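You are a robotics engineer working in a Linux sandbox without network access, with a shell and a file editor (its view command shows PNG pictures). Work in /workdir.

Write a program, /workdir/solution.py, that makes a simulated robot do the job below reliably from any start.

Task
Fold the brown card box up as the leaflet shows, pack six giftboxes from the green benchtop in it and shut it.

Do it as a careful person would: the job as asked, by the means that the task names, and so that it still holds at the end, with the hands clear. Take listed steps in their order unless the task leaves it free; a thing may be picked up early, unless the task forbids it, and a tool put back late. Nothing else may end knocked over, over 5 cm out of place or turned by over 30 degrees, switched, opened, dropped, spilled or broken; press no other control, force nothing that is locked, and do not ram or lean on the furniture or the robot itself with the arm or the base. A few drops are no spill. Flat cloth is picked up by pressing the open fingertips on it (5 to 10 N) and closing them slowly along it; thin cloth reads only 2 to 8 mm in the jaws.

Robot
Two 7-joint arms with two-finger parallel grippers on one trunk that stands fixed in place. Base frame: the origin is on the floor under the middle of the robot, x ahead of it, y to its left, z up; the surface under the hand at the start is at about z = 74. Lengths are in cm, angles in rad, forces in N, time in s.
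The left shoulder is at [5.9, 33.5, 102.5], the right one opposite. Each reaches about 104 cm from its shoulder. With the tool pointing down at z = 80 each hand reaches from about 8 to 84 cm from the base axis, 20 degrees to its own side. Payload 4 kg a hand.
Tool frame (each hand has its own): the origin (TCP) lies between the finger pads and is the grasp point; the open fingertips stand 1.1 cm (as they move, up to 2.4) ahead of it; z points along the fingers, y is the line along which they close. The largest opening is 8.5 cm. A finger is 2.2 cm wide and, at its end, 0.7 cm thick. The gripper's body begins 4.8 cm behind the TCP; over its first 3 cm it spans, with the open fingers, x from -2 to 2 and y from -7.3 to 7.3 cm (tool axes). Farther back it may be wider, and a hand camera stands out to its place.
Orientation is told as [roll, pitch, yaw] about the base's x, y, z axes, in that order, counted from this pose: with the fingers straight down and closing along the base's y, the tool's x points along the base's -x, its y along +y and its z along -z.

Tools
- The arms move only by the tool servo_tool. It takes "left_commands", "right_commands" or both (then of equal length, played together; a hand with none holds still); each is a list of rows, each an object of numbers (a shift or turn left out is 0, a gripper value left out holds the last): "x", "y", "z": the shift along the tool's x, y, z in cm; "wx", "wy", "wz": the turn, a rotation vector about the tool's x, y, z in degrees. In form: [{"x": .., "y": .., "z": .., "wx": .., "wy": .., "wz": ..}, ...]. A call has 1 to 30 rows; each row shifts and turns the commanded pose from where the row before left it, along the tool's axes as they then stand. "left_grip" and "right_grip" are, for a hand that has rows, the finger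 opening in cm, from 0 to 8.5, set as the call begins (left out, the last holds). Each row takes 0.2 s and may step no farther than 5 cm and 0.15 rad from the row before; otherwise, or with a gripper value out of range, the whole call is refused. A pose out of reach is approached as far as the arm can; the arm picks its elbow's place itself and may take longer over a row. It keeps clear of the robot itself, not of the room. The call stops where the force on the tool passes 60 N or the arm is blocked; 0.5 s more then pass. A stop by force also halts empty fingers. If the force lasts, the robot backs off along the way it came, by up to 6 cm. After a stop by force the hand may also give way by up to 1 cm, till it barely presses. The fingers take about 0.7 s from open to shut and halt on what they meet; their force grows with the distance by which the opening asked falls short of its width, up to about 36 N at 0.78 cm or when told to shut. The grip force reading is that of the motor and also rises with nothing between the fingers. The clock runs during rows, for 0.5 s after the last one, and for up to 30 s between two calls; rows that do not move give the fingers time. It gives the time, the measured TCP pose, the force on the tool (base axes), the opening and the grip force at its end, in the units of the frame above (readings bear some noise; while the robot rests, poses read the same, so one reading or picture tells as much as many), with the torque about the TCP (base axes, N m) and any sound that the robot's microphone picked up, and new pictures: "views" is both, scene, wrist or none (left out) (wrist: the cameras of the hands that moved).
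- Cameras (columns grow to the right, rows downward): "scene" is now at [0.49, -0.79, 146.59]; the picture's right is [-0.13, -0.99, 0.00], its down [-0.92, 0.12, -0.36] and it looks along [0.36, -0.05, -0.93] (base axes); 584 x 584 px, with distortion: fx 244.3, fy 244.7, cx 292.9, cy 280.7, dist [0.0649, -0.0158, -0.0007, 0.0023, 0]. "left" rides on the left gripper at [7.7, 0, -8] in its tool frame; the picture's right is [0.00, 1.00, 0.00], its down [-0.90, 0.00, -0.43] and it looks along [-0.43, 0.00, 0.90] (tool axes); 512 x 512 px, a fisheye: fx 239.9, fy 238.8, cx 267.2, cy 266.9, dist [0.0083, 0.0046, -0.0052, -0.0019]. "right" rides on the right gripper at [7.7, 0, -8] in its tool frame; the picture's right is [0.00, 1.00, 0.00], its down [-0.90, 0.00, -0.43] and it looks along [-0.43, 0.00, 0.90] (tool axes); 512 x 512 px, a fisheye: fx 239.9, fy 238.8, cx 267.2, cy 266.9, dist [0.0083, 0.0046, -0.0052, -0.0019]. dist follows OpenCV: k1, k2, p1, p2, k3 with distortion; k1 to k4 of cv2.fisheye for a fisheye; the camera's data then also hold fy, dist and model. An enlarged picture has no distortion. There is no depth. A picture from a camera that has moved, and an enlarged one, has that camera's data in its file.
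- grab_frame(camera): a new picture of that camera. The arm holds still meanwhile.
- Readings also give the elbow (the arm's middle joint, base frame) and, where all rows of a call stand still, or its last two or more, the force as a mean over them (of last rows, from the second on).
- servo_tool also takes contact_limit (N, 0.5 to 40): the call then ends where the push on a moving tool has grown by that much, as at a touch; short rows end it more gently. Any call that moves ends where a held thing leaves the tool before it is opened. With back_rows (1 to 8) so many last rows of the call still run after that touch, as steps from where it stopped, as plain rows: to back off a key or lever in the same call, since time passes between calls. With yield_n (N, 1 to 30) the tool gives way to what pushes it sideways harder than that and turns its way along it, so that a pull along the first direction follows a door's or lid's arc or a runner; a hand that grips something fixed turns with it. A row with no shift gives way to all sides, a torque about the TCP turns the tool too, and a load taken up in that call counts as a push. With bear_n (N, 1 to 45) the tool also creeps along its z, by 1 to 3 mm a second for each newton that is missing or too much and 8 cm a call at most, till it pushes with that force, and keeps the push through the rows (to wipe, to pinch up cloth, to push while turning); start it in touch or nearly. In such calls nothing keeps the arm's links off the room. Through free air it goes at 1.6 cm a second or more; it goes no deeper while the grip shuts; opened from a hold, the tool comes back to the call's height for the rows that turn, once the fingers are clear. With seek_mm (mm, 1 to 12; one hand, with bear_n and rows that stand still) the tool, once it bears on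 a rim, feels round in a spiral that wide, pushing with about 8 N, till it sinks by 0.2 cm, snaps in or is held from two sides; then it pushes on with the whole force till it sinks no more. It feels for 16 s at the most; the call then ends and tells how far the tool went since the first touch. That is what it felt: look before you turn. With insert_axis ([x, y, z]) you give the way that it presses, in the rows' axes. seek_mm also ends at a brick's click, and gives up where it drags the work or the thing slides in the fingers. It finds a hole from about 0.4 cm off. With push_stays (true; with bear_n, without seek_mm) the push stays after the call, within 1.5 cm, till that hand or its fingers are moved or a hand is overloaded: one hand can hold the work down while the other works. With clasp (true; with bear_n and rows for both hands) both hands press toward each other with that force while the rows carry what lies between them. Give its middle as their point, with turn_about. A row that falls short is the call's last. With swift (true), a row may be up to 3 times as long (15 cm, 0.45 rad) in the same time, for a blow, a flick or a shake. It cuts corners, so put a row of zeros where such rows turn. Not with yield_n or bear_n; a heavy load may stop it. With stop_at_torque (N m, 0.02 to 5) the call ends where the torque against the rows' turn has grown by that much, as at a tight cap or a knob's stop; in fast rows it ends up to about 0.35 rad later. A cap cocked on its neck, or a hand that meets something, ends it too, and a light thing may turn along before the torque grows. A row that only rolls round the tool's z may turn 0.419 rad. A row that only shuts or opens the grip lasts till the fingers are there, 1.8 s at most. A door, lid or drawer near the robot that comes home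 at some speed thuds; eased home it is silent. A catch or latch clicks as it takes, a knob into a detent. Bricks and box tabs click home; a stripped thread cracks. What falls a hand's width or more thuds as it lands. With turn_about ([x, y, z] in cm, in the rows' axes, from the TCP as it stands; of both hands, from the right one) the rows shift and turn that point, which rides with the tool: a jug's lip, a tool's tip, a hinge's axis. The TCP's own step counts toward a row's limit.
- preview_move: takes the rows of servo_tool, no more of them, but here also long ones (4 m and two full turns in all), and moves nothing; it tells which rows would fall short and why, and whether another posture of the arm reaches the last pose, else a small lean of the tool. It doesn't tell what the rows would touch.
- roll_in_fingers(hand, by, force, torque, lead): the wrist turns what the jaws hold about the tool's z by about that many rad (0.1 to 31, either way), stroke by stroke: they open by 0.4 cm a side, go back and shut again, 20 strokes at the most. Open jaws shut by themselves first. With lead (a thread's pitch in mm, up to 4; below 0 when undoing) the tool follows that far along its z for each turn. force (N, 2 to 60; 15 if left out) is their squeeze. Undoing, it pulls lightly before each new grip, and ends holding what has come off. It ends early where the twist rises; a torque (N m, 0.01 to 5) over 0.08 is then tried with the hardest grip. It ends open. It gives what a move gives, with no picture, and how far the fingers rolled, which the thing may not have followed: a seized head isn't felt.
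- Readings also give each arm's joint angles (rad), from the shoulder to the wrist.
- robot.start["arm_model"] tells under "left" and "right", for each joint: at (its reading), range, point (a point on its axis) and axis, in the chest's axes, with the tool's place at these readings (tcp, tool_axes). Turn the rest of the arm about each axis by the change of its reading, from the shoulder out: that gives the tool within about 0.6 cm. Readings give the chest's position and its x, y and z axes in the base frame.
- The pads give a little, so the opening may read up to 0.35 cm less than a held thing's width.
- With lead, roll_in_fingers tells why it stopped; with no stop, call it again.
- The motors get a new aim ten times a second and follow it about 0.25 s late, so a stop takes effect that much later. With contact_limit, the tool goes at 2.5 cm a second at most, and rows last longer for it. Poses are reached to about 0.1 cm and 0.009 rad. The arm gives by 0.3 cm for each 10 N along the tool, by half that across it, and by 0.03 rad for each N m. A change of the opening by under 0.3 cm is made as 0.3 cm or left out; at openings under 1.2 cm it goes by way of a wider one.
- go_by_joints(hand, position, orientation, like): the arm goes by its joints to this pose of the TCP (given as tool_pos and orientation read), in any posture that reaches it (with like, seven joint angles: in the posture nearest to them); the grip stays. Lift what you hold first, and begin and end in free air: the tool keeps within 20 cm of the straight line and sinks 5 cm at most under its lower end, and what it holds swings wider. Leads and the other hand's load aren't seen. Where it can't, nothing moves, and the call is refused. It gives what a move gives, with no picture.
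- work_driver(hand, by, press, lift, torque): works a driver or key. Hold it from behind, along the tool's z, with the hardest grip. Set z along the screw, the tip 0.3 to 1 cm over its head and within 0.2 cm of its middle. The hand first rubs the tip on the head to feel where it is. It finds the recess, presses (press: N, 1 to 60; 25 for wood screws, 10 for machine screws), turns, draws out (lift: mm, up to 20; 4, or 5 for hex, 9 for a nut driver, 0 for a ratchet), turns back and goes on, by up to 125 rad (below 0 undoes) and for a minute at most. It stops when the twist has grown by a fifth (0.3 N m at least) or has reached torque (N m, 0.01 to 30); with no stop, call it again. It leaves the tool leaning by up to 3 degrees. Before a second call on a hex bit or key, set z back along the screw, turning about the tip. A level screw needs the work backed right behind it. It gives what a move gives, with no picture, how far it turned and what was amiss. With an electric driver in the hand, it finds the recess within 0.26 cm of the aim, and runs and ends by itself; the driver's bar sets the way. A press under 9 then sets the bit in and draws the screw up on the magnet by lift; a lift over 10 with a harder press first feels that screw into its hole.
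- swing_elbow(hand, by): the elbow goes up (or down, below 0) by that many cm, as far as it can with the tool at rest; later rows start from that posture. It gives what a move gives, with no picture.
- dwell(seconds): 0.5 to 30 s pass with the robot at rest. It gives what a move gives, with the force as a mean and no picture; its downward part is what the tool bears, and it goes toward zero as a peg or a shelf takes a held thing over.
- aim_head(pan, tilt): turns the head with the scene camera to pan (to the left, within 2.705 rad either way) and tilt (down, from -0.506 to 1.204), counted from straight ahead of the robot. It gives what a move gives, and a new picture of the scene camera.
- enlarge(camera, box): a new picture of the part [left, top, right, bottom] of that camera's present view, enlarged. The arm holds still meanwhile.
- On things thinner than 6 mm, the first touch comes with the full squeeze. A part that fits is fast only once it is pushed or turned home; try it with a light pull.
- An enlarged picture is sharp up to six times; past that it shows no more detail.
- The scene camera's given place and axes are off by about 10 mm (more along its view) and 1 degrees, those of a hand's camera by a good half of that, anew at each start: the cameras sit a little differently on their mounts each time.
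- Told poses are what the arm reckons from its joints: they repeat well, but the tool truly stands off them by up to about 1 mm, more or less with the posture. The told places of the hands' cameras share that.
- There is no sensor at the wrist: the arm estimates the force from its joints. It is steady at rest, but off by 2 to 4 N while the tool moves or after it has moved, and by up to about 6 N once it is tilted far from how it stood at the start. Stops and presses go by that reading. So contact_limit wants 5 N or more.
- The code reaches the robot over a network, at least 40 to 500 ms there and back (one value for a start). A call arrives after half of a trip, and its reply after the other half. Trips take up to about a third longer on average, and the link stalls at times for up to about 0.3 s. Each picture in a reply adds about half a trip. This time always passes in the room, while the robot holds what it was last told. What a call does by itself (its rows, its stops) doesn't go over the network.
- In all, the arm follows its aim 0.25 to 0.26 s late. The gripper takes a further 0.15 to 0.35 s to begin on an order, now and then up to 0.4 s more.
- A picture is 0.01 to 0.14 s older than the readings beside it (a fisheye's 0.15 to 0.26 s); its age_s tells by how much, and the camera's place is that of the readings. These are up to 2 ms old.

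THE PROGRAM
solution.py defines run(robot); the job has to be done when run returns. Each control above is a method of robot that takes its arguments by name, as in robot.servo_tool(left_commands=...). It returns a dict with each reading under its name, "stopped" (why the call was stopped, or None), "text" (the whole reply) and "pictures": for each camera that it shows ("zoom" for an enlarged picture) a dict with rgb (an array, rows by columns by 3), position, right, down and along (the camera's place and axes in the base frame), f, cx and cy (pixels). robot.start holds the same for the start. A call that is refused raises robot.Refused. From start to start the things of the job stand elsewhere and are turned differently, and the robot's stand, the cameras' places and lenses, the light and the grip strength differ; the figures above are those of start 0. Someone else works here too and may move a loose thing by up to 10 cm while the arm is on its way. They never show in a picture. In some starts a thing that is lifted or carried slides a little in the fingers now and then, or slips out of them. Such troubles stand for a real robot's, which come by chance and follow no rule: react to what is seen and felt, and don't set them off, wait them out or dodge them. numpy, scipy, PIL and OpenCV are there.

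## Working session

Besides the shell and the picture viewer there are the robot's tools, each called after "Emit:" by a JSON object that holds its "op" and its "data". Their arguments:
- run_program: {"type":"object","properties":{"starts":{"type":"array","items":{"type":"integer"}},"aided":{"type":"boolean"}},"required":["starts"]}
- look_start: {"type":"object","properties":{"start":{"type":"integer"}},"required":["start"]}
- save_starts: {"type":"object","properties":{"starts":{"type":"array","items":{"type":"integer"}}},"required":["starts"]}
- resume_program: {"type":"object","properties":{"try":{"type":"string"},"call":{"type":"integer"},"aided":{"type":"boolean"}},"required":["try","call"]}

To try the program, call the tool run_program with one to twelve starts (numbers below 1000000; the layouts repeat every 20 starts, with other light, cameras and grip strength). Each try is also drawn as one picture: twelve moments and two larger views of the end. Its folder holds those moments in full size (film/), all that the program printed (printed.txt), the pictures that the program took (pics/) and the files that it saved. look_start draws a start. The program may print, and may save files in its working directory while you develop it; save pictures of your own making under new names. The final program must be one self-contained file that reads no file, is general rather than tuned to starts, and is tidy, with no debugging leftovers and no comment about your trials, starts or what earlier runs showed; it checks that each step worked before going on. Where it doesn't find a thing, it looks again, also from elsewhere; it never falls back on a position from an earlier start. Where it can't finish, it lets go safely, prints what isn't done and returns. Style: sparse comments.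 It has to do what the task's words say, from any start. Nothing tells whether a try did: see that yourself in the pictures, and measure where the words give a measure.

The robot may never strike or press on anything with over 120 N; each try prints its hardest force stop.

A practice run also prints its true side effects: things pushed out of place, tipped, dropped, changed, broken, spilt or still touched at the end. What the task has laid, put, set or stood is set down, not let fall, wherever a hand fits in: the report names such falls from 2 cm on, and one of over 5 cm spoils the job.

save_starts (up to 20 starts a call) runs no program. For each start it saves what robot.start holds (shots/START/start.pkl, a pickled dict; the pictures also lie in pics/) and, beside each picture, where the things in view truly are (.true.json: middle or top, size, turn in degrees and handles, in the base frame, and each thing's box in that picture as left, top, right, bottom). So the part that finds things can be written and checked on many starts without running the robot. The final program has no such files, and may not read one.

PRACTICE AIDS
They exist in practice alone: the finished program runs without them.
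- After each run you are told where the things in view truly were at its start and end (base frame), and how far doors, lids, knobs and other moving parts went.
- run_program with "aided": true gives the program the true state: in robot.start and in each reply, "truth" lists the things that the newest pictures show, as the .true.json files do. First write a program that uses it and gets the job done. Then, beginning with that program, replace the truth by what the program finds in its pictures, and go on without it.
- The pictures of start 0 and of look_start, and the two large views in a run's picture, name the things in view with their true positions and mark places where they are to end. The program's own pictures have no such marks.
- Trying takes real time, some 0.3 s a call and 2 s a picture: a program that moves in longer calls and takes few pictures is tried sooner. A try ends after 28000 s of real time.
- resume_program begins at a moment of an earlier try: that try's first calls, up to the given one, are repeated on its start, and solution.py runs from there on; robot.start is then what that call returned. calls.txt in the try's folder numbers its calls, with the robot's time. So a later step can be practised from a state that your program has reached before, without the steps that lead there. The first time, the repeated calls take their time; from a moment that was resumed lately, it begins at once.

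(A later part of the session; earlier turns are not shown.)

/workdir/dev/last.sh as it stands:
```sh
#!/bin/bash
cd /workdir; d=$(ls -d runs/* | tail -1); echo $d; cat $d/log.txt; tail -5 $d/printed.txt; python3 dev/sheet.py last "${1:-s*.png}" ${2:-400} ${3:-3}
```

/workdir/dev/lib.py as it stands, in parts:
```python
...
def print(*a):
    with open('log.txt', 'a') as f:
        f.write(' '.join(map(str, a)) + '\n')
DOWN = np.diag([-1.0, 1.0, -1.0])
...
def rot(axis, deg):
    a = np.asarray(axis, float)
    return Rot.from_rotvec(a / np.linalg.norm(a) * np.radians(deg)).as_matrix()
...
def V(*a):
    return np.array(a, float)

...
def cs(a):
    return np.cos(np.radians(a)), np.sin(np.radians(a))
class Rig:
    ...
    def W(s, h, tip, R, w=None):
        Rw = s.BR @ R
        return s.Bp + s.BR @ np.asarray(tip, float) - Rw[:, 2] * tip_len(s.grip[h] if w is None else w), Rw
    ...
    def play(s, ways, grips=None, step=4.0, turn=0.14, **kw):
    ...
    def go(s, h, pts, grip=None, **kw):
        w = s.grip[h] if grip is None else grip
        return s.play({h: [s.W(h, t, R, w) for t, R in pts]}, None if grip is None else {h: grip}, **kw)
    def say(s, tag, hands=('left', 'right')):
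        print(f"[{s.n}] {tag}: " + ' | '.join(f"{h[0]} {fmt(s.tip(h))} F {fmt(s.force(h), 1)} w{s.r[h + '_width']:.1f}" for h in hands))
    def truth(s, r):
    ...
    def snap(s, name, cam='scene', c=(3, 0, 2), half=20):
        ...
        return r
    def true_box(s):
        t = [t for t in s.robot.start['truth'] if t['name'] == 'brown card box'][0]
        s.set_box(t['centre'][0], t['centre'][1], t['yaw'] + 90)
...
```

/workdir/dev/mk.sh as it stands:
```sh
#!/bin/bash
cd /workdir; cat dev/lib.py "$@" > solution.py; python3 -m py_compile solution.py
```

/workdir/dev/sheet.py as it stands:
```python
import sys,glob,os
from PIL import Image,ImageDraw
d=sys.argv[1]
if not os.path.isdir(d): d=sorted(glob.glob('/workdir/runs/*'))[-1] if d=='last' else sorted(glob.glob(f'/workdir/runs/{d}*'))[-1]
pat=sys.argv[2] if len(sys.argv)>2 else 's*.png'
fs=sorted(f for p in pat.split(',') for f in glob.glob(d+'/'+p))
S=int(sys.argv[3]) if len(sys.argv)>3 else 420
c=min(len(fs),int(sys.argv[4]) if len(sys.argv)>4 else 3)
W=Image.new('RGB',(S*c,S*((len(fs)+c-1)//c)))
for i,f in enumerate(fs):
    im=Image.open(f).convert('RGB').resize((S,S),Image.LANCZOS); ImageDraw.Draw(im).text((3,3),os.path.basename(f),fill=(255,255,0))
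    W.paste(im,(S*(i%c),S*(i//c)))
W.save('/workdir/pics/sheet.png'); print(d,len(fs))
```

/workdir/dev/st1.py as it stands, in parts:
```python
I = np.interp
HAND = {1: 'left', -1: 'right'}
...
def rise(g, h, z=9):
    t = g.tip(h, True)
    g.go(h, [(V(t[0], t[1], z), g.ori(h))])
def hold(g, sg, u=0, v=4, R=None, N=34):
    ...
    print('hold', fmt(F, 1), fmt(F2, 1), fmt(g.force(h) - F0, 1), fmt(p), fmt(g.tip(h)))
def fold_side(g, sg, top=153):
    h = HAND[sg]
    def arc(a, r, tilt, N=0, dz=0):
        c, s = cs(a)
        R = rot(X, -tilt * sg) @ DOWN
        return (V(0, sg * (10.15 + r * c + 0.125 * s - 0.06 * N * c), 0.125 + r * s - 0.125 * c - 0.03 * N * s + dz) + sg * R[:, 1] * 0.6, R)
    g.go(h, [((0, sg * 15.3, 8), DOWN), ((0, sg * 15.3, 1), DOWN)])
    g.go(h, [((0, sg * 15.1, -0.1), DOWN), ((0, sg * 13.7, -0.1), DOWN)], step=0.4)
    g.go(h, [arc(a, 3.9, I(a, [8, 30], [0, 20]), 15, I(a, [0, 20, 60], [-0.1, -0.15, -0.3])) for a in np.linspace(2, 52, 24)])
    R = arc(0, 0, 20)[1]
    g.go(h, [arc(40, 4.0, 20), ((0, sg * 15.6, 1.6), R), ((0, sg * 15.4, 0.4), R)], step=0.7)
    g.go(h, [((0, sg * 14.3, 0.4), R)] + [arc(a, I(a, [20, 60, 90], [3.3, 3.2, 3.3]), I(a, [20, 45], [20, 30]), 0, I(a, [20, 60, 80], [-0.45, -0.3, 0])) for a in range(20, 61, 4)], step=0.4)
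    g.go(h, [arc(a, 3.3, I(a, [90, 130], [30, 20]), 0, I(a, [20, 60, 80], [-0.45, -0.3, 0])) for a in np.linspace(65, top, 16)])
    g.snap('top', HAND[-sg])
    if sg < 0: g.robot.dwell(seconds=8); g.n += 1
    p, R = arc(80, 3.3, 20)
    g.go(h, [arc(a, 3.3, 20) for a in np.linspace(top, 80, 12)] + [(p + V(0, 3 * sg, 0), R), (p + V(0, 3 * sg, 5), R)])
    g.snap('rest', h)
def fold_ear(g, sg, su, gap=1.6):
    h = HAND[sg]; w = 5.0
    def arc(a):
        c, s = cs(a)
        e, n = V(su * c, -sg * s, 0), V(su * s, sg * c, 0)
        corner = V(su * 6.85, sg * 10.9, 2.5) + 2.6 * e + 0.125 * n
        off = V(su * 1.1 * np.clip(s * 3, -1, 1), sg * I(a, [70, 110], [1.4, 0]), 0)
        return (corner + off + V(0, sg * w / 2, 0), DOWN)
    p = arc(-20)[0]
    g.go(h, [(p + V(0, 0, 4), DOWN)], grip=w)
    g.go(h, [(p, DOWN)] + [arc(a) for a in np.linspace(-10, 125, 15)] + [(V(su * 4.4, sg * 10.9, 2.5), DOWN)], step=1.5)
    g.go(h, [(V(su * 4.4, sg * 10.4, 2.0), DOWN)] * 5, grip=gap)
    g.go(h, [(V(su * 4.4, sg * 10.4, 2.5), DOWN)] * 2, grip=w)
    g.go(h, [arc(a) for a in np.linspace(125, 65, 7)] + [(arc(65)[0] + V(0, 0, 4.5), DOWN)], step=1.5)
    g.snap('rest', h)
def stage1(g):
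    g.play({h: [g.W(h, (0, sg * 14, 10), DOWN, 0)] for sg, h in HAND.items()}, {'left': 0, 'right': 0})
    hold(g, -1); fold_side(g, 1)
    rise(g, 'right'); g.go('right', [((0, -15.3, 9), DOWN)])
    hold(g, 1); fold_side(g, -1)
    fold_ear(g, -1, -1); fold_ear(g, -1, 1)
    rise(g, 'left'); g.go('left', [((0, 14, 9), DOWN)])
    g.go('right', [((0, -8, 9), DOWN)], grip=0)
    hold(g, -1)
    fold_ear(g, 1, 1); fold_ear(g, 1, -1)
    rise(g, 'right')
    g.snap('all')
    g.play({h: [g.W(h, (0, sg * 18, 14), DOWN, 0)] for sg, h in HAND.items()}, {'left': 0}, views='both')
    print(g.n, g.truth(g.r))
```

Emit:
{"op": "run_program", "data": {"starts": [0], "aided": true}}

```text
start 0: the program ran to its end; ended at 141 s after 64 calls; force stops 0; side effects: none; picture: runs/019_start0/film.png
truly, at the start (base frame, cm): brown card box middle [42.2, 2.9, 74.1], turned -91.0 degrees; giftbox middle [28.6, 23.1, 74.8], turned -115.0 degrees; brown card box inside top [42.4, 2.9, 74.3], turned -91.0 degrees; giftbox middle [42.4, 23.7, 74.8], turned -90.0 degrees; giftbox middle [52.7, -21.5, 74.8], turned -63.0 degrees; giftbox middle [29.4, -20.5, 74.8], turned -96.0 degrees; giftbox middle [51.0, 22.2, 74.8], turned -61.0 degrees; giftbox middle [38.8, -16.4, 74.8], turned -116.0 degrees; brown card box right back ear middle [51.0, -9.3, 74.1], turned to 0.0 degrees (shut 90.0, open 0.0); brown card box right lid wing middle [60.0, -8.6, 74.1], turned to 0.0 degrees (shut 90.0, open 0.0); brown card box right side middle [42.0, -9.2, 74.1], turned to 0.0 degrees (shut 90.0, open 0.0); brown card box left back ear middle [51.5, 14.8, 74.1], turned to 0.0 degrees (shut 90.0, open 0.0); brown card box left side middle [42.5, 15.0, 74.1], turned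 to 0.0 degrees (shut 90.0, open 0.0); brown card box back wall middle [51.3, 2.8, 74.1], turned to -0.0 degrees (shut 90.0, open 0.0); brown card box lid middle [59.9, 2.6, 74.1], turned to 0.0 degrees (shut 90.0, open 0.0); brown card box right front ear middle [32.7, -9.0, 74.1], turned to 0.0 degrees (shut 90.0, open 0.0)
truly, at the end (base frame, cm): brown card box middle [43.8, 2.2, 74.2], turned -93.0 degrees; giftbox middle [28.6, 23.1, 74.8], turned -115.0 degrees; brown card box inside top [44.0, 2.2, 74.3], turned -93.0 degrees; giftbox middle [42.4, 23.7, 74.8], turned -90.0 degrees; giftbox middle [52.7, -21.5, 74.8], turned -63.0 degrees; giftbox middle [29.4, -20.5, 74.8], turned -96.0 degrees; giftbox middle [51.0, 22.2, 74.8], turned -61.0 degrees; giftbox middle [38.8, -16.4, 74.8], turned -116.0 degrees; brown card box right side middle [43.4, -8.1, 76.1], turned to 86.0 degrees (shut 90.0, open 0.0); brown card box left side middle [44.3, 13.0, 76.0], turned to 69.8 degrees (shut 90.0, open 0.0); brown card box left front ear middle [37.2, 11.1, 76.8], turned to 85.8 degrees (shut 90.0, open 0.0); brown card box right front ear middle [34.1, -7.5, 76.1], turned to 4.0 degrees (shut 90.0, open 0.0); brown card box right back ear middle [52.4, -8.8, 76.1], turned to -8.7 degrees (shut 90.0, open 0.0); brown card box left back ear middle [51.2, 10.6, 76.7], turned to 87.1 degrees (shut 90.0, open 0.0); brown card box front wall middle [34.7, 2.6, 74.2], turned to 0.0 degrees (shut 90.0, open 0.0); brown card box wall top middle [32.4, 2.7, 74.2], turned to 0.3 degrees (shut 90.0, open 0.0)
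truly, parts that move: brown card box right back ear turns from 90 (shut) to 0 (open) degrees: 0 at the start, -26.7 to 0 on the way, -8.7 at the end; brown card box right lid wing turns from 90 (shut) to 0 (open) degrees: 0 at the start, 0 to 0 on the way, 0 at the end; brown card box right side turns from 90 (shut) to 0 (open) degrees: 0 at the start, 0 to 145.4 on the way, 86 at the end; brown card box left back ear turns from 90 (shut) to 0 (open) degrees: 0 at the start, -12.8 to 164.3 on the way, 87.1 at the end; brown card box left side turns from 90 (shut) to 0 (open) degrees: 0 at the start, 0 to 141.1 on the way, 69.8 at the end; brown card box back wall turns from 90 (shut) to 0 (open) degrees: -0 at the start, -0 to -0 on the way, 0 at the end; brown card box lid turns from 90 (shut) to 0 (open) degrees: 0 at the start, 0 to 0 on the way, 0 at the end; brown card box right front ear turns from 90 (shut) to 0 (open) degrees: 0 at the start, -26.7 to 7.6 on the way, 4 at the end
```

```bash
cd /workdir; dev/last.sh 's*.png' 330 4
```

```text
runs/019_start0
hold (-1.3 -2.3 9.6) (-1.6 1.4 19.4) (-2.3 -0.8 27.8) (-0.30 -4.31 -1.19) (0.04 -4.00 0.25)
[12] top: S:141/0 EF:-13/-0 EB:-13/0 
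[14] rest: S:75/0 EF:-4/-0 
hold (-2.2 1.2 10.6) (0.7 -0.7 22.4) (-1.8 2.2 30.1) (-0.33 4.15 -1.08) (-0.02 3.98 0.29)
[27] top: S:75/142 EF:-4/-15 EB:-4/-15 
[30] rest: S:75/86 EF:-4/? EB:-4/-12 
[36] rest: BOX (1.1 -0.2 0.1) dyaw 7 tilt 0 S:75/86 EF:-4/8 EB:-4/? 
[42] rest: BOX (1.1 -0.2 0.1) dyaw 7 tilt 0 S:75/86 EF:-4/? EB:-4/-9 
hold (-2.3 -3.1 8.5) (0.1 2.6 18.3) (-1.9 -2.2 28.0) (-0.38 -4.38 -1.25) (-0.01 -3.99 0.24)
[55] rest: BOX (0.8 -0.1 0.1) dyaw 7 tilt 0 S:?/86 EF:?/4 EB:87/-9 
[61] rest: BOX (2.1 -0.6 0.1) dyaw -2 tilt 0 S:?/86 EF:86/4 EB:?/-9 F:0/0/1 
[63] all: BOX (1.6 -0.7 0.2) dyaw -2 tilt 0 S:70/86 EF:86/4 EB:?/-9 F:0/0/1 
64 BOX (1.6 -0.7 0.2) dyaw -2 tilt 0 S:70/86 EF:86/4 EB:87/-9 
/workdir/runs/019_start0 9
```

View /workdir/pics/sheet.png

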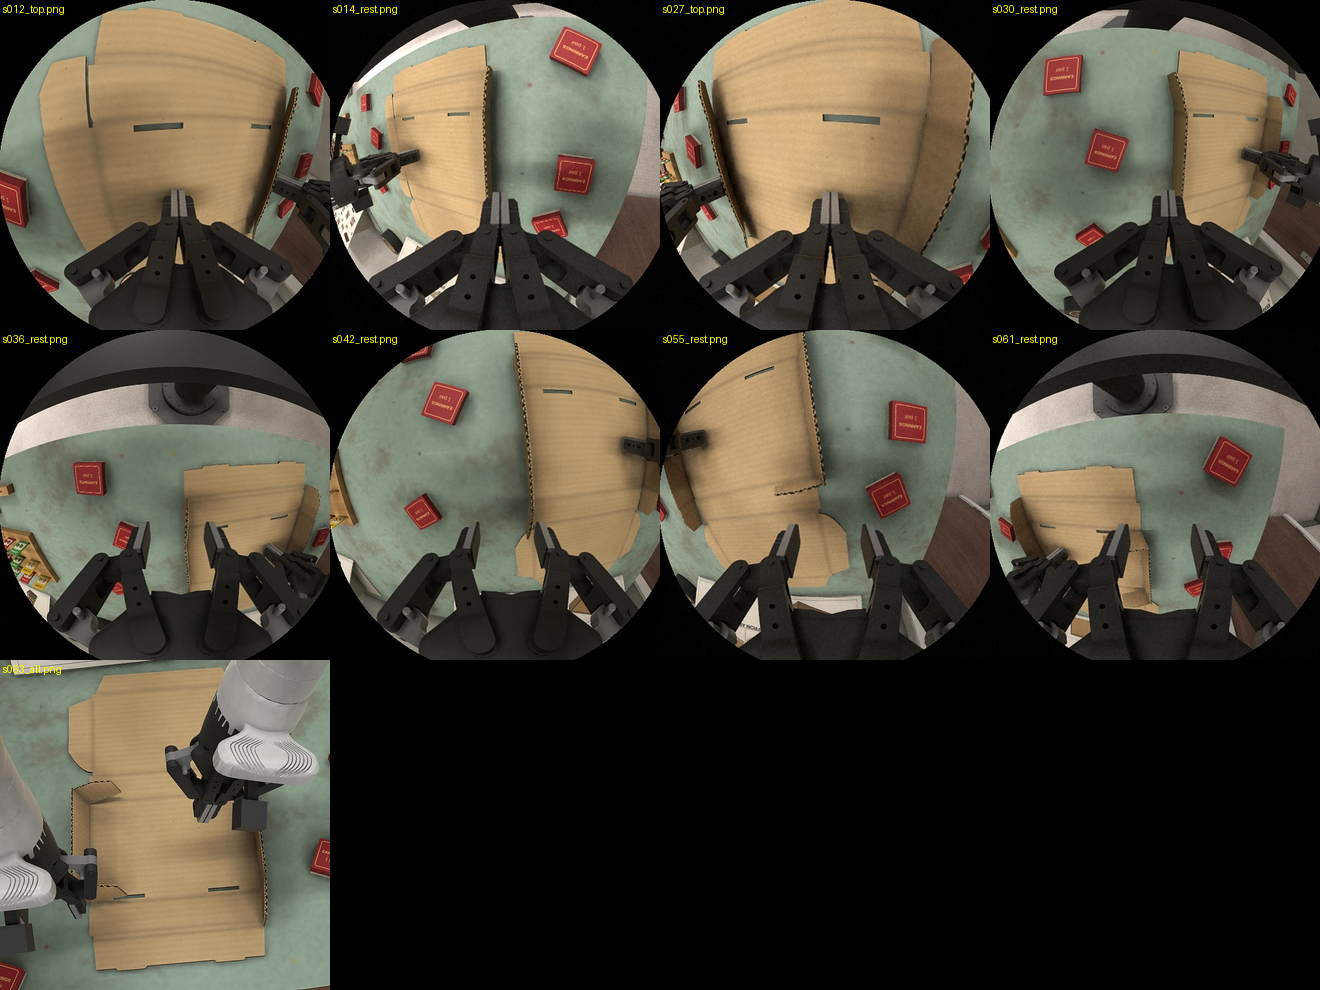

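```bash
cd /workdir; python3 - <<'EOF'
import numpy as np
np.set_printoptions(suppress=True,precision=2,linewidth=150)
d=np.loadtxt('runs/019_start0/rec.txt')
r=d[d[:,0]==0]
for i,x in enumerate(r[24:38]): print(i+24,x[1],x[2:5],x[8:11])
EOF
sed -n 28,43p runs/019_start0/calls.txt
```

```text
24 0.0 [-0.02  0.04  0.01] [-1.6  0.5  0.3]
25 5.0 [0.02 0.07 0.03] [ 1.3 -0.6  0.2]
26 5.0 [ 0.   -0.    0.01] [-0.9 -1.  -0.1]
27 1.6 [0.06 0.06 0.02] [-0.9 -2.2  0.4]
28 5.0 [0.03 0.04 0.01] [-0.7 -0.2 -0.8]
29 5.0 [ 0.03  0.08 -0.02] [-1.1 -0.6  0.1]
30 5.0 [-0.02  0.08  0.15] [-0.5  0.7 -0.1]
31 5.0 [-0.04  0.02 -0.03] [ 2.2 -2.5  1.9]
32 1.6 [ 0.07  0.02 -0.05] [-0.6 -2.3  0.4]
33 5.0 [ 0.03  0.01 -0.03] [-0.7 -1.1  0. ]
34 5.0 [ 0.04 -0.04 -0.02] [ 0.3 -0.5 -1.6]
35 5.0 [ 0.03 -0.04  0.06] [ 0.  -0.2 -1.4]
36 5.0 [ 0.03 -0.04  0.06] [ 0.  -0.2 -1.4]
37 0.0 [ 0.    0.05 -0.01] [-0.1 -0.2 -1.2]
28 68.5 s dwell
29 72.3 s servo_tool
30 72.5 s grab_frame
31 74.1 s servo_tool
32 78.8 s servo_tool
33 80.5 s servo_tool
34 81.7 s servo_tool
35 84.6 s servo_tool
36 84.8 s grab_frame
37 86.8 s servo_tool
38 91.6 s servo_tool
39 93.3 s servo_tool
40 94.4 s servo_tool
41 97.3 s servo_tool
42 97.5 s grab_frame
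43 99.1 s servo_tool
```

```bash
cd /workdir; cat > dev/x.py <<'EOF'
def run(robot):
    g = Rig(robot); g.true_box()
    sg, su, h, w = -1, -1, 'right', 5.0
    g.grip[h] = w
    def arc(a):
        c, s = cs(a)
        e, n = V(su * c, -sg * s, 0), V(su * s, sg * c, 0)
        corner = V(su * 6.85, sg * 10.9, 2.5) + 2.6 * e + 0.125 * n
        off = V(su * 1.1 * np.clip(s * 3, -1, 1), sg * I(a, [70, 110], [1.4, 0]), 0)
        return (corner + off + V(0, sg * w / 2, 0), DOWN)
    g.go(h, [(arc(-20)[0] + V(0, 0, 4), DOWN)], grip=w)
    for a in (-20, 0, 15, 30, 45, 60, 75):
        g.go(h, [arc(a)], step=0.5); g.say(f'a{a}', (h,)); g.snap('e', h)
EOF
dev/mk.sh dev/st1.py dev/x.py
```

```text
(no output)
```

Emit:
{"op": "resume_program", "data": {"try": "runs/019_start0", "call": 30, "aided": true}}

```text
start 0: the program ran to its end; ended at 87 s after 15 calls; force stops 0; side effects: order box is still touched; order box right front ear is still touched; picture: runs/020_start0/film.png
truly, at the start (base frame, cm): brown card box middle [42.2, 2.9, 74.1], turned -91.0 degrees; giftbox middle [28.6, 23.1, 74.8], turned -115.0 degrees; brown card box inside top [42.4, 2.9, 74.3], turned -91.0 degrees; giftbox middle [42.4, 23.7, 74.8], turned -90.0 degrees; giftbox middle [52.7, -21.5, 74.8], turned -63.0 degrees; giftbox middle [29.4, -20.5, 74.8], turned -96.0 degrees; giftbox middle [51.0, 22.2, 74.8], turned -61.0 degrees; giftbox middle [38.8, -16.4, 74.8], turned -116.0 degrees; brown card box right back ear middle [51.0, -9.3, 74.1], turned to 0.0 degrees (shut 90.0, open 0.0); brown card box right lid wing middle [60.0, -8.6, 74.1], turned to 0.0 degrees (shut 90.0, open 0.0); brown card box right side middle [42.0, -9.2, 74.1], turned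 to 0.0 degrees (shut 90.0, open 0.0); brown card box left back ear middle [51.5, 14.8, 74.1], turned to 0.0 degrees (shut 90.0, open 0.0); brown card box left side middle [42.5, 15.0, 74.1], turned to 0.0 degrees (shut 90.0, open 0.0); brown card box back wall middle [51.3, 2.8, 74.1], turned to -0.0 degrees (shut 90.0, open 0.0); brown card box lid middle [59.9, 2.6, 74.1], turned to 0.0 degrees (shut 90.0, open 0.0); brown card box right front ear middle [32.7, -9.0, 74.1], turned to 0.0 degrees (shut 90.0, open 0.0)
truly, at the end (base frame, cm): brown card box middle [42.1, 2.7, 74.1], turned -91.0 degrees; giftbox middle [28.6, 23.1, 74.8], turned -115.0 degrees; brown card box inside top [42.3, 2.7, 74.3], turned -91.0 degrees; giftbox middle [42.4, 23.7, 74.8], turned -90.0 degrees; giftbox middle [52.7, -21.5, 74.8], turned -63.0 degrees; giftbox middle [29.4, -20.5, 74.8], turned -96.0 degrees; giftbox middle [51.0, 22.2, 74.8], turned -61.0 degrees; giftbox middle [38.8, -16.4, 74.8], turned -116.0 degrees; brown card box right front ear middle [32.8, -6.2, 76.0], turned to 20.6 degrees (shut 90.0, open 0.0); brown card box left side middle [42.3, 13.4, 76.0], turned to 74.8 degrees (shut 90.0, open 0.0); brown card box right side middle [41.9, -7.2, 76.1], turned to 96.2 degrees (shut 90.0, open 0.0); brown card box back wall middle [51.2, 2.6, 74.1], turned to 0.0 degrees (shut 90.0, open 0.0); brown card box left back ear middle [51.4, 13.4, 76.0], turned to -4.0 degrees (shut 90.0, open 0.0); brown card box front wall middle [33.0, 2.9, 74.1], turned to -0.0 degrees (shut 90.0, open 0.0); brown card box left front ear middle [33.1, 13.7, 76.0], turned to -4.1 degrees (shut 90.0, open 0.0); brown card box wall top middle [30.7, 3.0, 74.1], turned to 0.0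 degrees (shut 90.0, open 0.0)
truly, parts that move: brown card box right back ear turns from 90 (shut) to 0 (open) degrees: 0 at the start, -26.7 to 0 on the way, -12.1 at the end; brown card box right lid wing turns from 90 (shut) to 0 (open) degrees: 0 at the start, 0 to 0 on the way, 0 at the end; brown card box right side turns from 90 (shut) to 0 (open) degrees: 0 at the start, 0 to 145.4 on the way, 96.2 at the end; brown card box left back ear turns from 90 (shut) to 0 (open) degrees: 0 at the start, -12.8 to 0 on the way, -4 at the end; brown card box left side turns from 90 (shut) to 0 (open) degrees: 0 at the start, 0 to 141.1 on the way, 74.8 at the end; brown card box back wall turns from 90 (shut) to 0 (open) degrees: -0 at the start, -0 to -0 on the way, 0 at the end; brown card box lid turns from 90 (shut) to 0 (open) degrees: 0 at the start, 0 to 0 on the way, 0 at the end; brown card box right front ear turns from 90 (shut) to 0 (open) degrees: 0 at the start, -26.7 to 20.7 on the way, 20.6 at the end
```

```bash
cd /workdir; dev/last.sh 's*.png' 400 4
```

```text
runs/020_start0
[2] a-20: r (-8.20 -15.82 2.48) F (-0.2 -0.1 0.0) w5.0
[3] e: S:75/86 EF:-4/-12 EB:-4/? 
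[4] a0: r (-9.50 -14.92 2.49) F (0.6 -1.2 -0.4) w5.0
[5] e: S:75/86 EF:-4/-10 EB:-4/? 
[6] a15: r (-10.24 -14.28 2.52) F (0.0 -0.7 -0.1) w5.0
[7] e: S:75/87 EF:-4/1 EB:-4/? 
[8] a30: r (-10.26 -13.65 2.49) F (0.8 -0.7 0.5) w5.0
[9] e: S:75/89 EF:-4/11 EB:-4/? 
[10] a45: r (-9.94 -13.09 2.50) F (-2.0 -2.1 -0.6) w5.0
[11] e: S:75/94 EF:-4/18 EB:-4/? 
[12] a60: r (-9.61 -12.79 2.46) F (-5.4 -4.9 1.5) w5.0
[13] e: S:75/96 EF:-4/21 EB:-4/? 
[14] a75: r (-9.16 -12.43 2.41) F (-7.2 -5.7 0.2) w5.1
[15] e: S:75/96 EF:-4/21 EB:-4/? 
/workdir/runs/020_start0 7
```

View /workdir/pics/sheet.png

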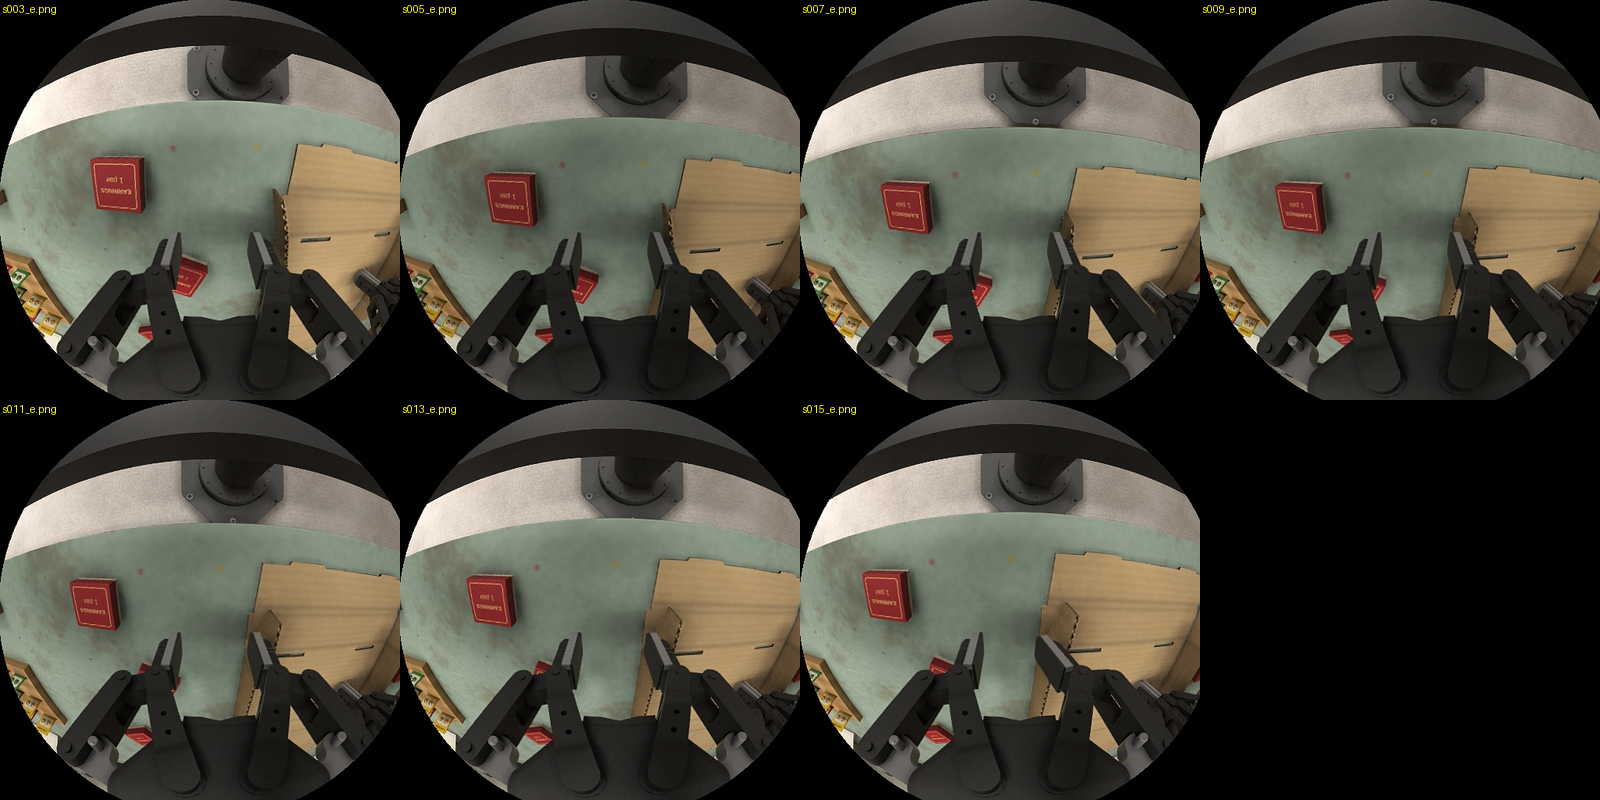

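```bash
cd /workdir; python3 - <<'EOF'
s=open('dev/st1.py').read()
a=s.index("def fold_ear("); b=s.index("def stage1")
s=s[:a]+'''def fold_ear(g, sg, su, top=165, dbg=False):
    h = HAND[sg]
    def arc(a, z=0.65):
        c, s = cs(a)
        e, n = V(su * c, -sg * s, 0), V(su * s, sg * c, 0)
        return (V(su * 6.85, sg * 10.2, z) + 3.2 * e + (0.125 + 1.1 * abs(s) + 1.3 * abs(c)) * n, DOWN)
    g.go(h, [arc(-22, 6.5), arc(-22)], step=2.5)
    if dbg:
        for lo in (-22, 30, 75, 120):
            hi = {-22: 30, 120: top}.get(lo, lo + 45)
            g.go(h, [arc(a) for a in np.linspace(lo, hi, 7)[1:]]); g.say(f'a{hi}', (h,)); g.snap('e', h)
    else:
        g.go(h, [arc(a) for a in np.linspace(-22, top, 22)[1:]])
    g.robot.dwell(seconds=5); g.n += 1
    g.go(h, [arc(a) for a in np.linspace(top, 65, 12)[1:]] + [arc(65, 6.5)], step=1.5)
    g.snap('rest', h)
'''+s[b:]
s=s.replace("if sg < 0: g.robot.dwell(seconds=8)","g.robot.dwell(seconds=8)")
open('dev/st1.py','w').write(s)
EOF
cat > dev/x.py <<'EOF'
def run(robot):
    g = Rig(robot); g.true_box()
    fold_ear(g, -1, -1, dbg=True); fold_ear(g, -1, 1, dbg=True); g.snap('all')
EOF
dev/mk.sh dev/st1.py dev/x.py
```

```text
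(no output)
```

Emit:
{"op": "resume_program", "data": {"try": "runs/019_start0", "call": 30, "aided": true}}

```text
start 0: the program ran to its end; ended at 119 s after 26 calls; force stops 0; side effects: order box is still touched; picture: runs/021_start0/film.png
truly, at the start (base frame, cm): brown card box middle [42.2, 2.9, 74.1], turned -91.0 degrees; giftbox middle [28.6, 23.1, 74.8], turned -115.0 degrees; brown card box inside top [42.4, 2.9, 74.3], turned -91.0 degrees; giftbox middle [42.4, 23.7, 74.8], turned -90.0 degrees; giftbox middle [52.7, -21.5, 74.8], turned -63.0 degrees; giftbox middle [29.4, -20.5, 74.8], turned -96.0 degrees; giftbox middle [51.0, 22.2, 74.8], turned -61.0 degrees; giftbox middle [38.8, -16.4, 74.8], turned -116.0 degrees; brown card box right back ear middle [51.0, -9.3, 74.1], turned to 0.0 degrees (shut 90.0, open 0.0); brown card box right lid wing middle [60.0, -8.6, 74.1], turned to 0.0 degrees (shut 90.0, open 0.0); brown card box right side middle [42.0, -9.2, 74.1], turned to 0.0 degrees (shut 90.0, open 0.0); brown card box left back ear middle [51.5, 14.8, 74.1], turned to 0.0 degrees (shut 90.0, open 0.0); brown card box left side middle [42.5, 15.0, 74.1], turned to 0.0 degrees (shut 90.0, open 0.0); brown card box back wall middle [51.3, 2.8, 74.1], turned to -0.0 degrees (shut 90.0, open 0.0); brown card box lid middle [59.9, 2.6, 74.1], turned to 0.0 degrees (shut 90.0, open 0.0); brown card box right front ear middle [32.7, -9.0, 74.1], turned to 0.0 degrees (shut 90.0, open 0.0)
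truly, at the end (base frame, cm): brown card box middle [42.1, 2.7, 74.1], turned -91.0 degrees; giftbox middle [28.6, 23.1, 74.8], turned -115.0 degrees; brown card box inside top [42.3, 2.7, 74.3], turned -91.0 degrees; giftbox middle [42.4, 23.7, 74.8], turned -90.0 degrees; giftbox middle [52.7, -21.5, 74.8], turned -63.0 degrees; giftbox middle [29.4, -20.5, 74.8], turned -96.0 degrees; giftbox middle [51.0, 22.2, 74.8], turned -61.0 degrees; giftbox middle [38.8, -16.4, 74.8], turned -116.0 degrees; brown card box left side middle [42.3, 13.4, 76.0], turned to 74.8 degrees (shut 90.0, open 0.0); brown card box right back ear middle [48.6, -5.8, 76.5], turned to 93.4 degrees (shut 90.0, open 0.0); brown card box back wall middle [51.2, 2.5, 74.1], turned to 0.0 degrees (shut 90.0, open 0.0); brown card box left back ear middle [51.4, 13.3, 76.0], turned to -4.0 degrees (shut 90.0, open 0.0); brown card box front wall middle [33.0, 2.9, 74.2], turned to 0.0 degrees (shut 90.0, open 0.0); brown card box left front ear middle [33.1, 13.7, 76.0], turned to -4.0 degrees (shut 90.0, open 0.0); brown card box right side middle [41.9, -7.8, 76.1], turned to 79.7 degrees (shut 90.0, open 0.0); brown card box right lid wing middle [59.8, -8.8, 74.2], turned to 0.0 degrees (shut 90.0, open 0.0)
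truly, parts that move: brown card box right back ear turns from 90 (shut) to 0 (open) degrees: 0 at the start, -12.1 to 159.1 on the way, 93.4 at the end; brown card box right lid wing turns from 90 (shut) to 0 (open) degrees: 0 at the start, 0 to 0 on the way, 0 at the end; brown card box right side turns from 90 (shut) to 0 (open) degrees: 0 at the start, 0 to 91.3 on the way, 79.7 at the end; brown card box left back ear turns from 90 (shut) to 0 (open) degrees: 0 at the start, -4 to 0 on the way, -4 at the end; brown card box left side turns from 90 (shut) to 0 (open) degrees: 0 at the start, 0 to 74.8 on the way, 74.8 at the end; brown card box back wall turns from 90 (shut) to 0 (open) degrees: -0 at the start, -0 to -0 on the way, 0 at the end; brown card box lid turns from 90 (shut) to 0 (open) degrees: 0 at the start, 0 to 0 on the way, 0 at the end; brown card box right front ear turns from 90 (shut) to 0 (open) degrees: 0 at the start, -12.1 to 161.4 on the way, 94.8 at the end
```

```bash
cd /workdir; dev/last.sh 's*.png' 300 5
```

```text
runs/021_start0
[2] a30: r (-10.48 -10.20 0.65) F (-0.6 -2.1 0.8) w0.0
[3] e: S:75/91 EF:-4/24 EB:-4/? 
[4] a75: r (-9.11 -7.50 0.66) F (-2.3 -0.5 -0.5) w0.0
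[5] e: S:75/90 EF:?/72 EB:-4/? 
[6] a120: r (-6.68 -6.52 0.66) F (-2.4 0.2 0.4) w0.0
[7] e: S:75/87 EF:?/115 EB:-4/? 
[8] a165: r (-4.13 -7.79 0.60) F (-1.5 1.4 0.3) w0.0
[9] e: S:75/81 EF:-4/161 EB:-4/? 
[12] rest: S:75/80 EF:-4/95 EB:-4/? 
[14] a30: r (10.59 -10.15 0.61) F (-0.4 -2.2 -1.3) w0.0
[15] e: S:75/91 EF:-4/? EB:-4/24 
[16] a75: r (9.17 -7.52 0.59) F (1.6 -1.2 -0.7) w0.0
[17] e: S:75/90 EF:-4/? EB:-4/71 
[18] a120: r (6.79 -6.57 0.54) F (1.9 0.1 -0.6) w0.0
[19] e: S:75/86 EF:-4/? EB:-4/112 
[20] a165: r (4.24 -7.72 0.55) F (1.2 0.5 -1.0) w0.0
[21] e: S:75/81 EF:-4/95 EB:-4/158 
[24] rest: S:75/80 EF:-4/? EB:-4/93 
[25] all: S:75/80 EF:-4/? EB:-4/93 
/workdir/runs/021_start0 11
```

```bash
cd /workdir; python3 - <<'EOF'
s=open('dev/st1.py').read()
s=s.replace("def fold_ear(g, sg, su, top=165","def fold_ear(g, sg, su, top=160")
s=s.replace("+ 1.3 * abs(c)) * n, DOWN)","+ 1.3 * abs(c)) * n, rot(X, sg * I(a, [90, 140], [0, 8])) @ DOWN)")
s=s.replace("def fold_side(g, sg, top=153)","def fold_side(g, sg, top=156)")
a=s.index("def stage1")
s=s[:a]+'''def nudge(g, sg):
    h = HAND[sg]; R = rot(X, -15 * sg) @ DOWN
    g.go(h, [((0, sg * 13, 6.5), R), ((0, sg * 13, 3.0), R)])
    g.go(h, [((0, sg * 10.7, 3.0), R)] * 6, step=0.3); g.say('nudge', (h,)); g.snap('nudge', HAND[-sg])
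    g.go(h, [((0, sg * 12.5, 3.0), R)], step=0.25); g.go(h, [((0, sg * 13, 7), R)]); g.snap('nudged', h)
def stage1(g):
    g.play({h: [g.W(h, (0, sg * 14, 10), DOWN, 0)] for sg, h in HAND.items()}, {'left': 0, 'right': 0})
    hold(g, -1); fold_side(g, 1)
    rise(g, 'right'); g.go('right', [((0, -15.3, 9), DOWN)])
    hold(g, 1); fold_side(g, -1)
    fold_ear(g, -1, -1); fold_ear(g, -1, 1); nudge(g, -1)
    rise(g, 'left'); g.go('left', [((0, 14, 9), DOWN)])
    g.go('right', [((0, -8, 9), DOWN)], grip=0)
    hold(g, -1)
    fold_ear(g, 1, 1); fold_ear(g, 1, -1); nudge(g, 1)
    rise(g, 'right')
    g.snap('all')
    g.play({h: [g.W(h, (0, sg * 18, 14), DOWN, 0)] for sg, h in HAND.items()}, {'left': 0}, views='both')
    print(g.n, g.truth(g.r))
'''
open('dev/st1.py','w').write(s)
EOF
cat > dev/st2.py <<'EOF'
def lean_out(t):
    return rot(Y, -t) @ rot(Z, 90) @ DOWN
def front(g, u, z, t, w=0, back=0.6, v=0):
    R = lean_out(t)
    return (V(u, v, z) + R[:, 1] * (back + w / 2), R)
def lead(g, u, z, t, w):
    R = lean_out(t)
    return (V(u, 0, z) + R[:, 1] * (w / 2), R)
def stage2a(g):
    h = 'left'
    hold(g, -1, 4, 3, rot(X, 20) @ rot(Y, 15) @ DOWN, 38)
    g.go(h, [((-14, 6, 12), lean_out(0)), front(g, -16.3, 6, 0), front(g, -16.3, 1, 0)])
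    g.go(h, [front(g, -16.1, -0.1, 0), front(g, -14.95, -0.1, 0)], step=0.4); g.say('pre')
    def arc(a):
        c, s = cs(a)
        r = I(a, [0, 15, 30, 60], [7.8, 7.4, 7.0, 6.7])
        return front(g, -7.15 - r * c, -0.1 + (r + 0.3) * s, I(a, [4, 20], [0, 35]))
    g.go(h, [arc(a) for a in np.linspace(1.5, 60, 30)]); g.snap('a', 'right')
    g.go(h, [front(g, -14, 6, 35), front(g, -17, 4, 35), front(g, -16.5, 1.2, 35)], step=0.7)
    g.go(h, [front(g, u, z, 35) for u, z in ((-13, 1.2), (-11, 1.5), (-9.5, 2.3), (-8.3, 2.8), (-7.1, 3.0))], step=0.4); g.say('p3', (h,)); g.snap('a', 'right')
    g.robot.dwell(seconds=8); g.n += 1
    g.go(h, [front(g, u, z, 30) for u, z in ((-10, 3.0), (-12, 5))], step=0.7); g.snap('rel', 'right')
def stage2b(g):
    h = 'left'
    w = 4.2
    g.go(h, [lead(g, -12.5, 6.5, 25, w)] * 3, grip=w)
    def arc(th):
        c, s = cs(th)
        return lead(g, -7.15 + 3.7 * s - 0.7 * c, 4.07 + 3.7 * c + 0.2 * s, 22, w)
    g.go(h, [lead(g, -8, 7.5, 25, w), arc(20), arc(30)], step=0.5); g.say('t30', (h,)); g.snap('b', 'right')
    for lo in (30, 60):
        g.go(h, [arc(a) for a in np.linspace(lo + 5, lo + 30, 6)], step=0.5); g.say(f't{lo + 30}', (h,)); g.snap('b', 'right')
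    g.go(h, [lead(g, -3.3, 3.2, 10, w)], step=0.3); g.say('d1', (h,)); g.snap('c', 'right')
    g.go(h, [lead(g, -4.0, 2.3, 0, 3.3)], grip=3.3, step=0.3); g.say('d2', (h,)); g.snap('c', 'right')
    g.go(h, [lead(g, -5.0, 1.7, 0, 2.3)], grip=2.3, step=0.3); g.say('d3', (h,)); g.snap('c', 'right')
    g.go(h, [lead(g, -6.0, 1.3, 0, 1.3)], grip=1.3, step=0.3); g.say('d4', (h,)); g.snap('c', 'right')
    g.go(h, [lead(g, -6.85, 1.0, 0, 0)] * 3, grip=0, step=0.3); g.say('d5', (h,)); g.snap('c', 'right')
EOF
cat > dev/x.py <<'EOF'
def run(robot):
    g = Rig(robot); g.true_box()
    stage1(g); g.true_box(g.r); stage2a(g); stage2b(g)
EOF
sed -i 's/def true_box(s):/def true_box(s, r=None):/; s/t = \[t for t in s.robot.start\[.truth.\]/t = [t for t in (r or s.robot.start)["truth"]/' dev/lib.py; tail -9 dev/lib.py | head -4
dev/mk.sh dev/st1.py dev/st2.py dev/x.py
```

```text
        Image.fromarray(im).save(f's{s.n:03d}_{name}.png')
        print(f'[{s.n}] {name}:', s.truth(r))
        return r
    def true_box(s, r=None):
```

Emit:
{"op": "run_program", "data": {"starts": [0], "aided": true}}

```text
start 0: the program ran to its end; ended at 251 s after 104 calls; force stops 0; side effects: order box is still touched; picture: runs/022_start0/film.png
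truly, at the start (base frame, cm): brown card box middle [42.2, 2.9, 74.1], turned -91.0 degrees; giftbox middle [28.6, 23.1, 74.8], turned -115.0 degrees; brown card box inside top [42.4, 2.9, 74.3], turned -91.0 degrees; giftbox middle [42.4, 23.7, 74.8], turned -90.0 degrees; giftbox middle [52.7, -21.5, 74.8], turned -63.0 degrees; giftbox middle [29.4, -20.5, 74.8], turned -96.0 degrees; giftbox middle [51.0, 22.2, 74.8], turned -61.0 degrees; giftbox middle [38.8, -16.4, 74.8], turned -116.0 degrees; brown card box right back ear middle [51.0, -9.3, 74.1], turned to 0.0 degrees (shut 90.0, open 0.0); brown card box right lid wing middle [60.0, -8.6, 74.1], turned to 0.0 degrees (shut 90.0, open 0.0); brown card box right side middle [42.0, -9.2, 74.1], turned to 0.0 degrees (shut 90.0, open 0.0); brown card box left back ear middle [51.5, 14.8, 74.1], turned to 0.0 degrees (shut 90.0, open 0.0); brown card box left side middle [42.5, 15.0, 74.1], turned to 0.0 degrees (shut 90.0, open 0.0); brown card box back wall middle [51.3, 2.8, 74.1], turned to -0.0 degrees (shut 90.0, open 0.0); brown card box lid middle [59.9, 2.6, 74.1], turned to 0.0 degrees (shut 90.0, open 0.0); brown card box right front ear middle [32.7, -9.0, 74.1], turned to 0.0 degrees (shut 90.0, open 0.0)
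truly, at the end (base frame, cm): brown card box middle [45.0, 2.3, 74.1], turned -94.0 degrees; giftbox middle [28.6, 23.1, 74.8], turned -115.0 degrees; brown card box inside top [45.2, 2.3, 74.3], turned -94.0 degrees; giftbox middle [42.4, 23.7, 74.8], turned -90.0 degrees; giftbox middle [52.7, -21.5, 74.8], turned -63.0 degrees; giftbox middle [29.4, -20.5, 74.8], turned -96.0 degrees; giftbox middle [51.0, 22.2, 74.8], turned -61.0 degrees; giftbox middle [38.8, -16.4, 74.8], turned -116.0 degrees; brown card box inner wall middle [32.3, 3.1, 76.0], turned to 40.4 degrees (shut 90.0, open 0.0); brown card box front wall middle [35.9, 2.8, 74.2], turned to 0.9 degrees (shut 90.0, open 0.0); brown card box wall top middle [33.7, 3.0, 74.3], turned to 15.8 degrees (shut 90.0, open 0.0); brown card box right back ear middle [51.4, -6.1, 76.2], turned to 87.2 degrees (shut 90.0, open 0.0); brown card box right side middle [44.4, -7.9, 76.1], turned to 87.6 degrees (shut 90.0, open 0.0); brown card box back wall middle [54.1, 1.7, 74.2], turned to 0.1 degrees (shut 90.0, open 0.0); brown card box left front ear middle [38.7, 10.5, 76.2], turned to 90.8 degrees (shut 90.0, open 0.0); brown card box right front ear middle [37.7, -5.1, 76.2], turned to 89.2 degrees (shut 90.0, open 0.0)
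truly, parts that move: brown card box right back ear turns from 90 (shut) to 0 (open) degrees: 0 at the start, -33.1 to 150.2 on the way, 87.2 at the end; brown card box right lid wing turns from 90 (shut) to 0 (open) degrees: 0 at the start, 0 to 0 on the way, 0 at the end; brown card box right side turns from 90 (shut) to 0 (open) degrees: 0 at the start, 0 to 147.6 on the way, 87.6 at the end; brown card box left back ear turns from 90 (shut) to 0 (open) degrees: 0 at the start, -27.9 to 153 on the way, 88.5 at the end; brown card box left side turns from 90 (shut) to 0 (open) degrees: 0 at the start, 0 to 146.3 on the way, 87 at the end; brown card box back wall turns from 90 (shut) to 0 (open) degrees: -0 at the start, -0 to 0.1 on the way, 0.1 at the end; brown card box lid turns from 90 (shut) to 0 (open) degrees: 0 at the start, 0 to 0 on the way, -0 at the end; brown card box right front ear turns from 90 (shut) to 0 (open) degrees: 0 at the start, -33.1 to 152.6 on the way, 89.2 at the end
```

```bash
cd /workdir; dev/last.sh 's*.png' 300 5
```

```text
runs/022_start0
hold (-2.4 -2.7 9.0) (0.8 1.3 20.1) (-2.4 -1.6 29.5) (-0.35 -4.38 -1.19) (0.03 -4.06 0.24)
[12] top: S:143/0 EF:-16/0 EB:-16/0 
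[15] rest: S:87/0 EF:-13/0 
hold (-0.4 0.6 10.4) (-3.4 1.3 24.7) (-1.6 1.9 28.8) (-0.26 4.17 -1.02) (0.02 4.02 0.31)
[28] top: S:87/143 EF:-13/-18 EB:-13/-18 
[31] rest: S:87/87 EF:-13/? EB:-13/-16 
[36] rest: S:87/80 EF:-13/89 EB:-13/? 
[41] rest: S:87/80 EF:-13/? EB:-13/87 
[43] nudge: r (-0.00 -11.17 2.93) F (0.9 -9.4 1.1) w0.0
[44] nudge: S:87/92 EF:-13/89 EB:-13/87 
[47] nudged: S:87/88 EF:-13/89 EB:-13/87 
hold (-0.6 -1.9 10.4) (-1.2 -0.5 22.1) (-2.5 -1.9 28.7) (-0.16 -4.34 -1.09) (0.01 -4.15 0.24)
[59] rest: S:79/88 EF:?/89 EB:89/87 
[64] rest: S:80/88 EF:91/89 EB:?/87 
[66] nudge: l (-0.02 10.98 2.94) F (0.3 5.2 0.2) w0.0
[67] nudge: S:92/88 EF:91/89 EB:89/87 
[70] nudged: S:87/88 EF:91/89 EB:89/87 
[72] all: BOX (-0.3 -0.2 0.2) dyaw -0 tilt 0 S:87/88 EF:91/89 EB:89/87 
73 BOX (-0.3 -0.2 0.2) dyaw -0 tilt 0 S:87/88 EF:91/89 EB:89/87 
hold (-2.7 -3.6 12.4) (1.9 2.6 22.6) (-1.5 -0.8 31.3) (3.65 -3.46 -1.25) (4.07 -3.14 0.45)
[79] pre: l (-15.98 0.09 0.02) F (-8.2 0.1 7.5) w0.0 | r (4.07 -3.14 0.45) F (-2.9 0.0 32.9) w0.0
[81] a: S:?/88 EF:91/89 EB:?/87 F:0/13/-1 
[83] p3: l (-7.84 0.04 2.64) F (-4.6 -1.9 4.2) w0.0
[84] a: BOX (3.6 -0.5 0.1) dyaw -3 tilt 0 S:?/88 EF:91/89 EB:?/87 F:0/34/71 
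[87] rel: BOX (3.5 -0.4 0.1) dyaw -3 tilt 0 S:?/88 EF:?/89 EB:88/87 F:1/16/40 
[89] t30: l (-7.86 0.16 6.47) F (0.4 -0.9 0.2) w4.2
[90] b: BOX (3.3 -0.4 0.1) dyaw -3 tilt 0 S:?/88 EF:91/89 EB:?/87 F:1/16/40 
[91] t60: l (-6.27 0.09 5.25) F (1.2 -1.3 0.2) w4.2
[92] b: BOX (3.3 -0.4 0.1) dyaw -3 tilt 0 S:?/88 EF:91/89 EB:?/87 F:1/16/40 
[93] t90: l (-5.42 0.08 3.38) F (-0.2 -0.7 1.3) w4.2
[94] b: BOX (3.3 -0.4 0.1) dyaw -3 tilt 0 S:?/88 EF:91/89 EB:?/87 F:1/16/40 
[95] d1: l (-5.38 0.11 2.75) F (-0.6 -0.0 0.0) w4.2
[96] c: BOX (3.2 -0.4 0.1) dyaw -3 tilt 0 S:?/88 EF:91/89 EB:?/87 F:1/16/40 
[97] d2: l (-5.65 0.14 2.23) F (0.1 -0.3 0.5) w3.3
[98] c: BOX (3.2 -0.3 0.1) dyaw -3 tilt 0 S:?/88 EF:91/89 EB:?/87 F:1/16/40 
[99] d3: l (-6.13 0.11 1.62) F (2.0 0.8 1.2) w2.3
[100] c: BOX (3.2 -0.3 0.1) dyaw -3 tilt 0 S:?/88 EF:91/89 EB:?/87 F:1/16/40 
[101] d4: l (-6.68 0.12 1.18) F (0.8 -0.3 1.9) w1.3
[102] c: BOX (3.2 -0.3 0.1) dyaw -3 tilt 0 S:?/88 EF:91/89 EB:?/87 F:1/16/40 
[103] d5: l (-6.90 0.14 0.93) F (1.7 -0.4 1.6) w0.0
[104] c: BOX (3.1 -0.3 0.1) dyaw -3 tilt 0 S:?/88 EF:91/89 EB:?/87 F:1/16/40 
/workdir/runs/022_start0 24
```

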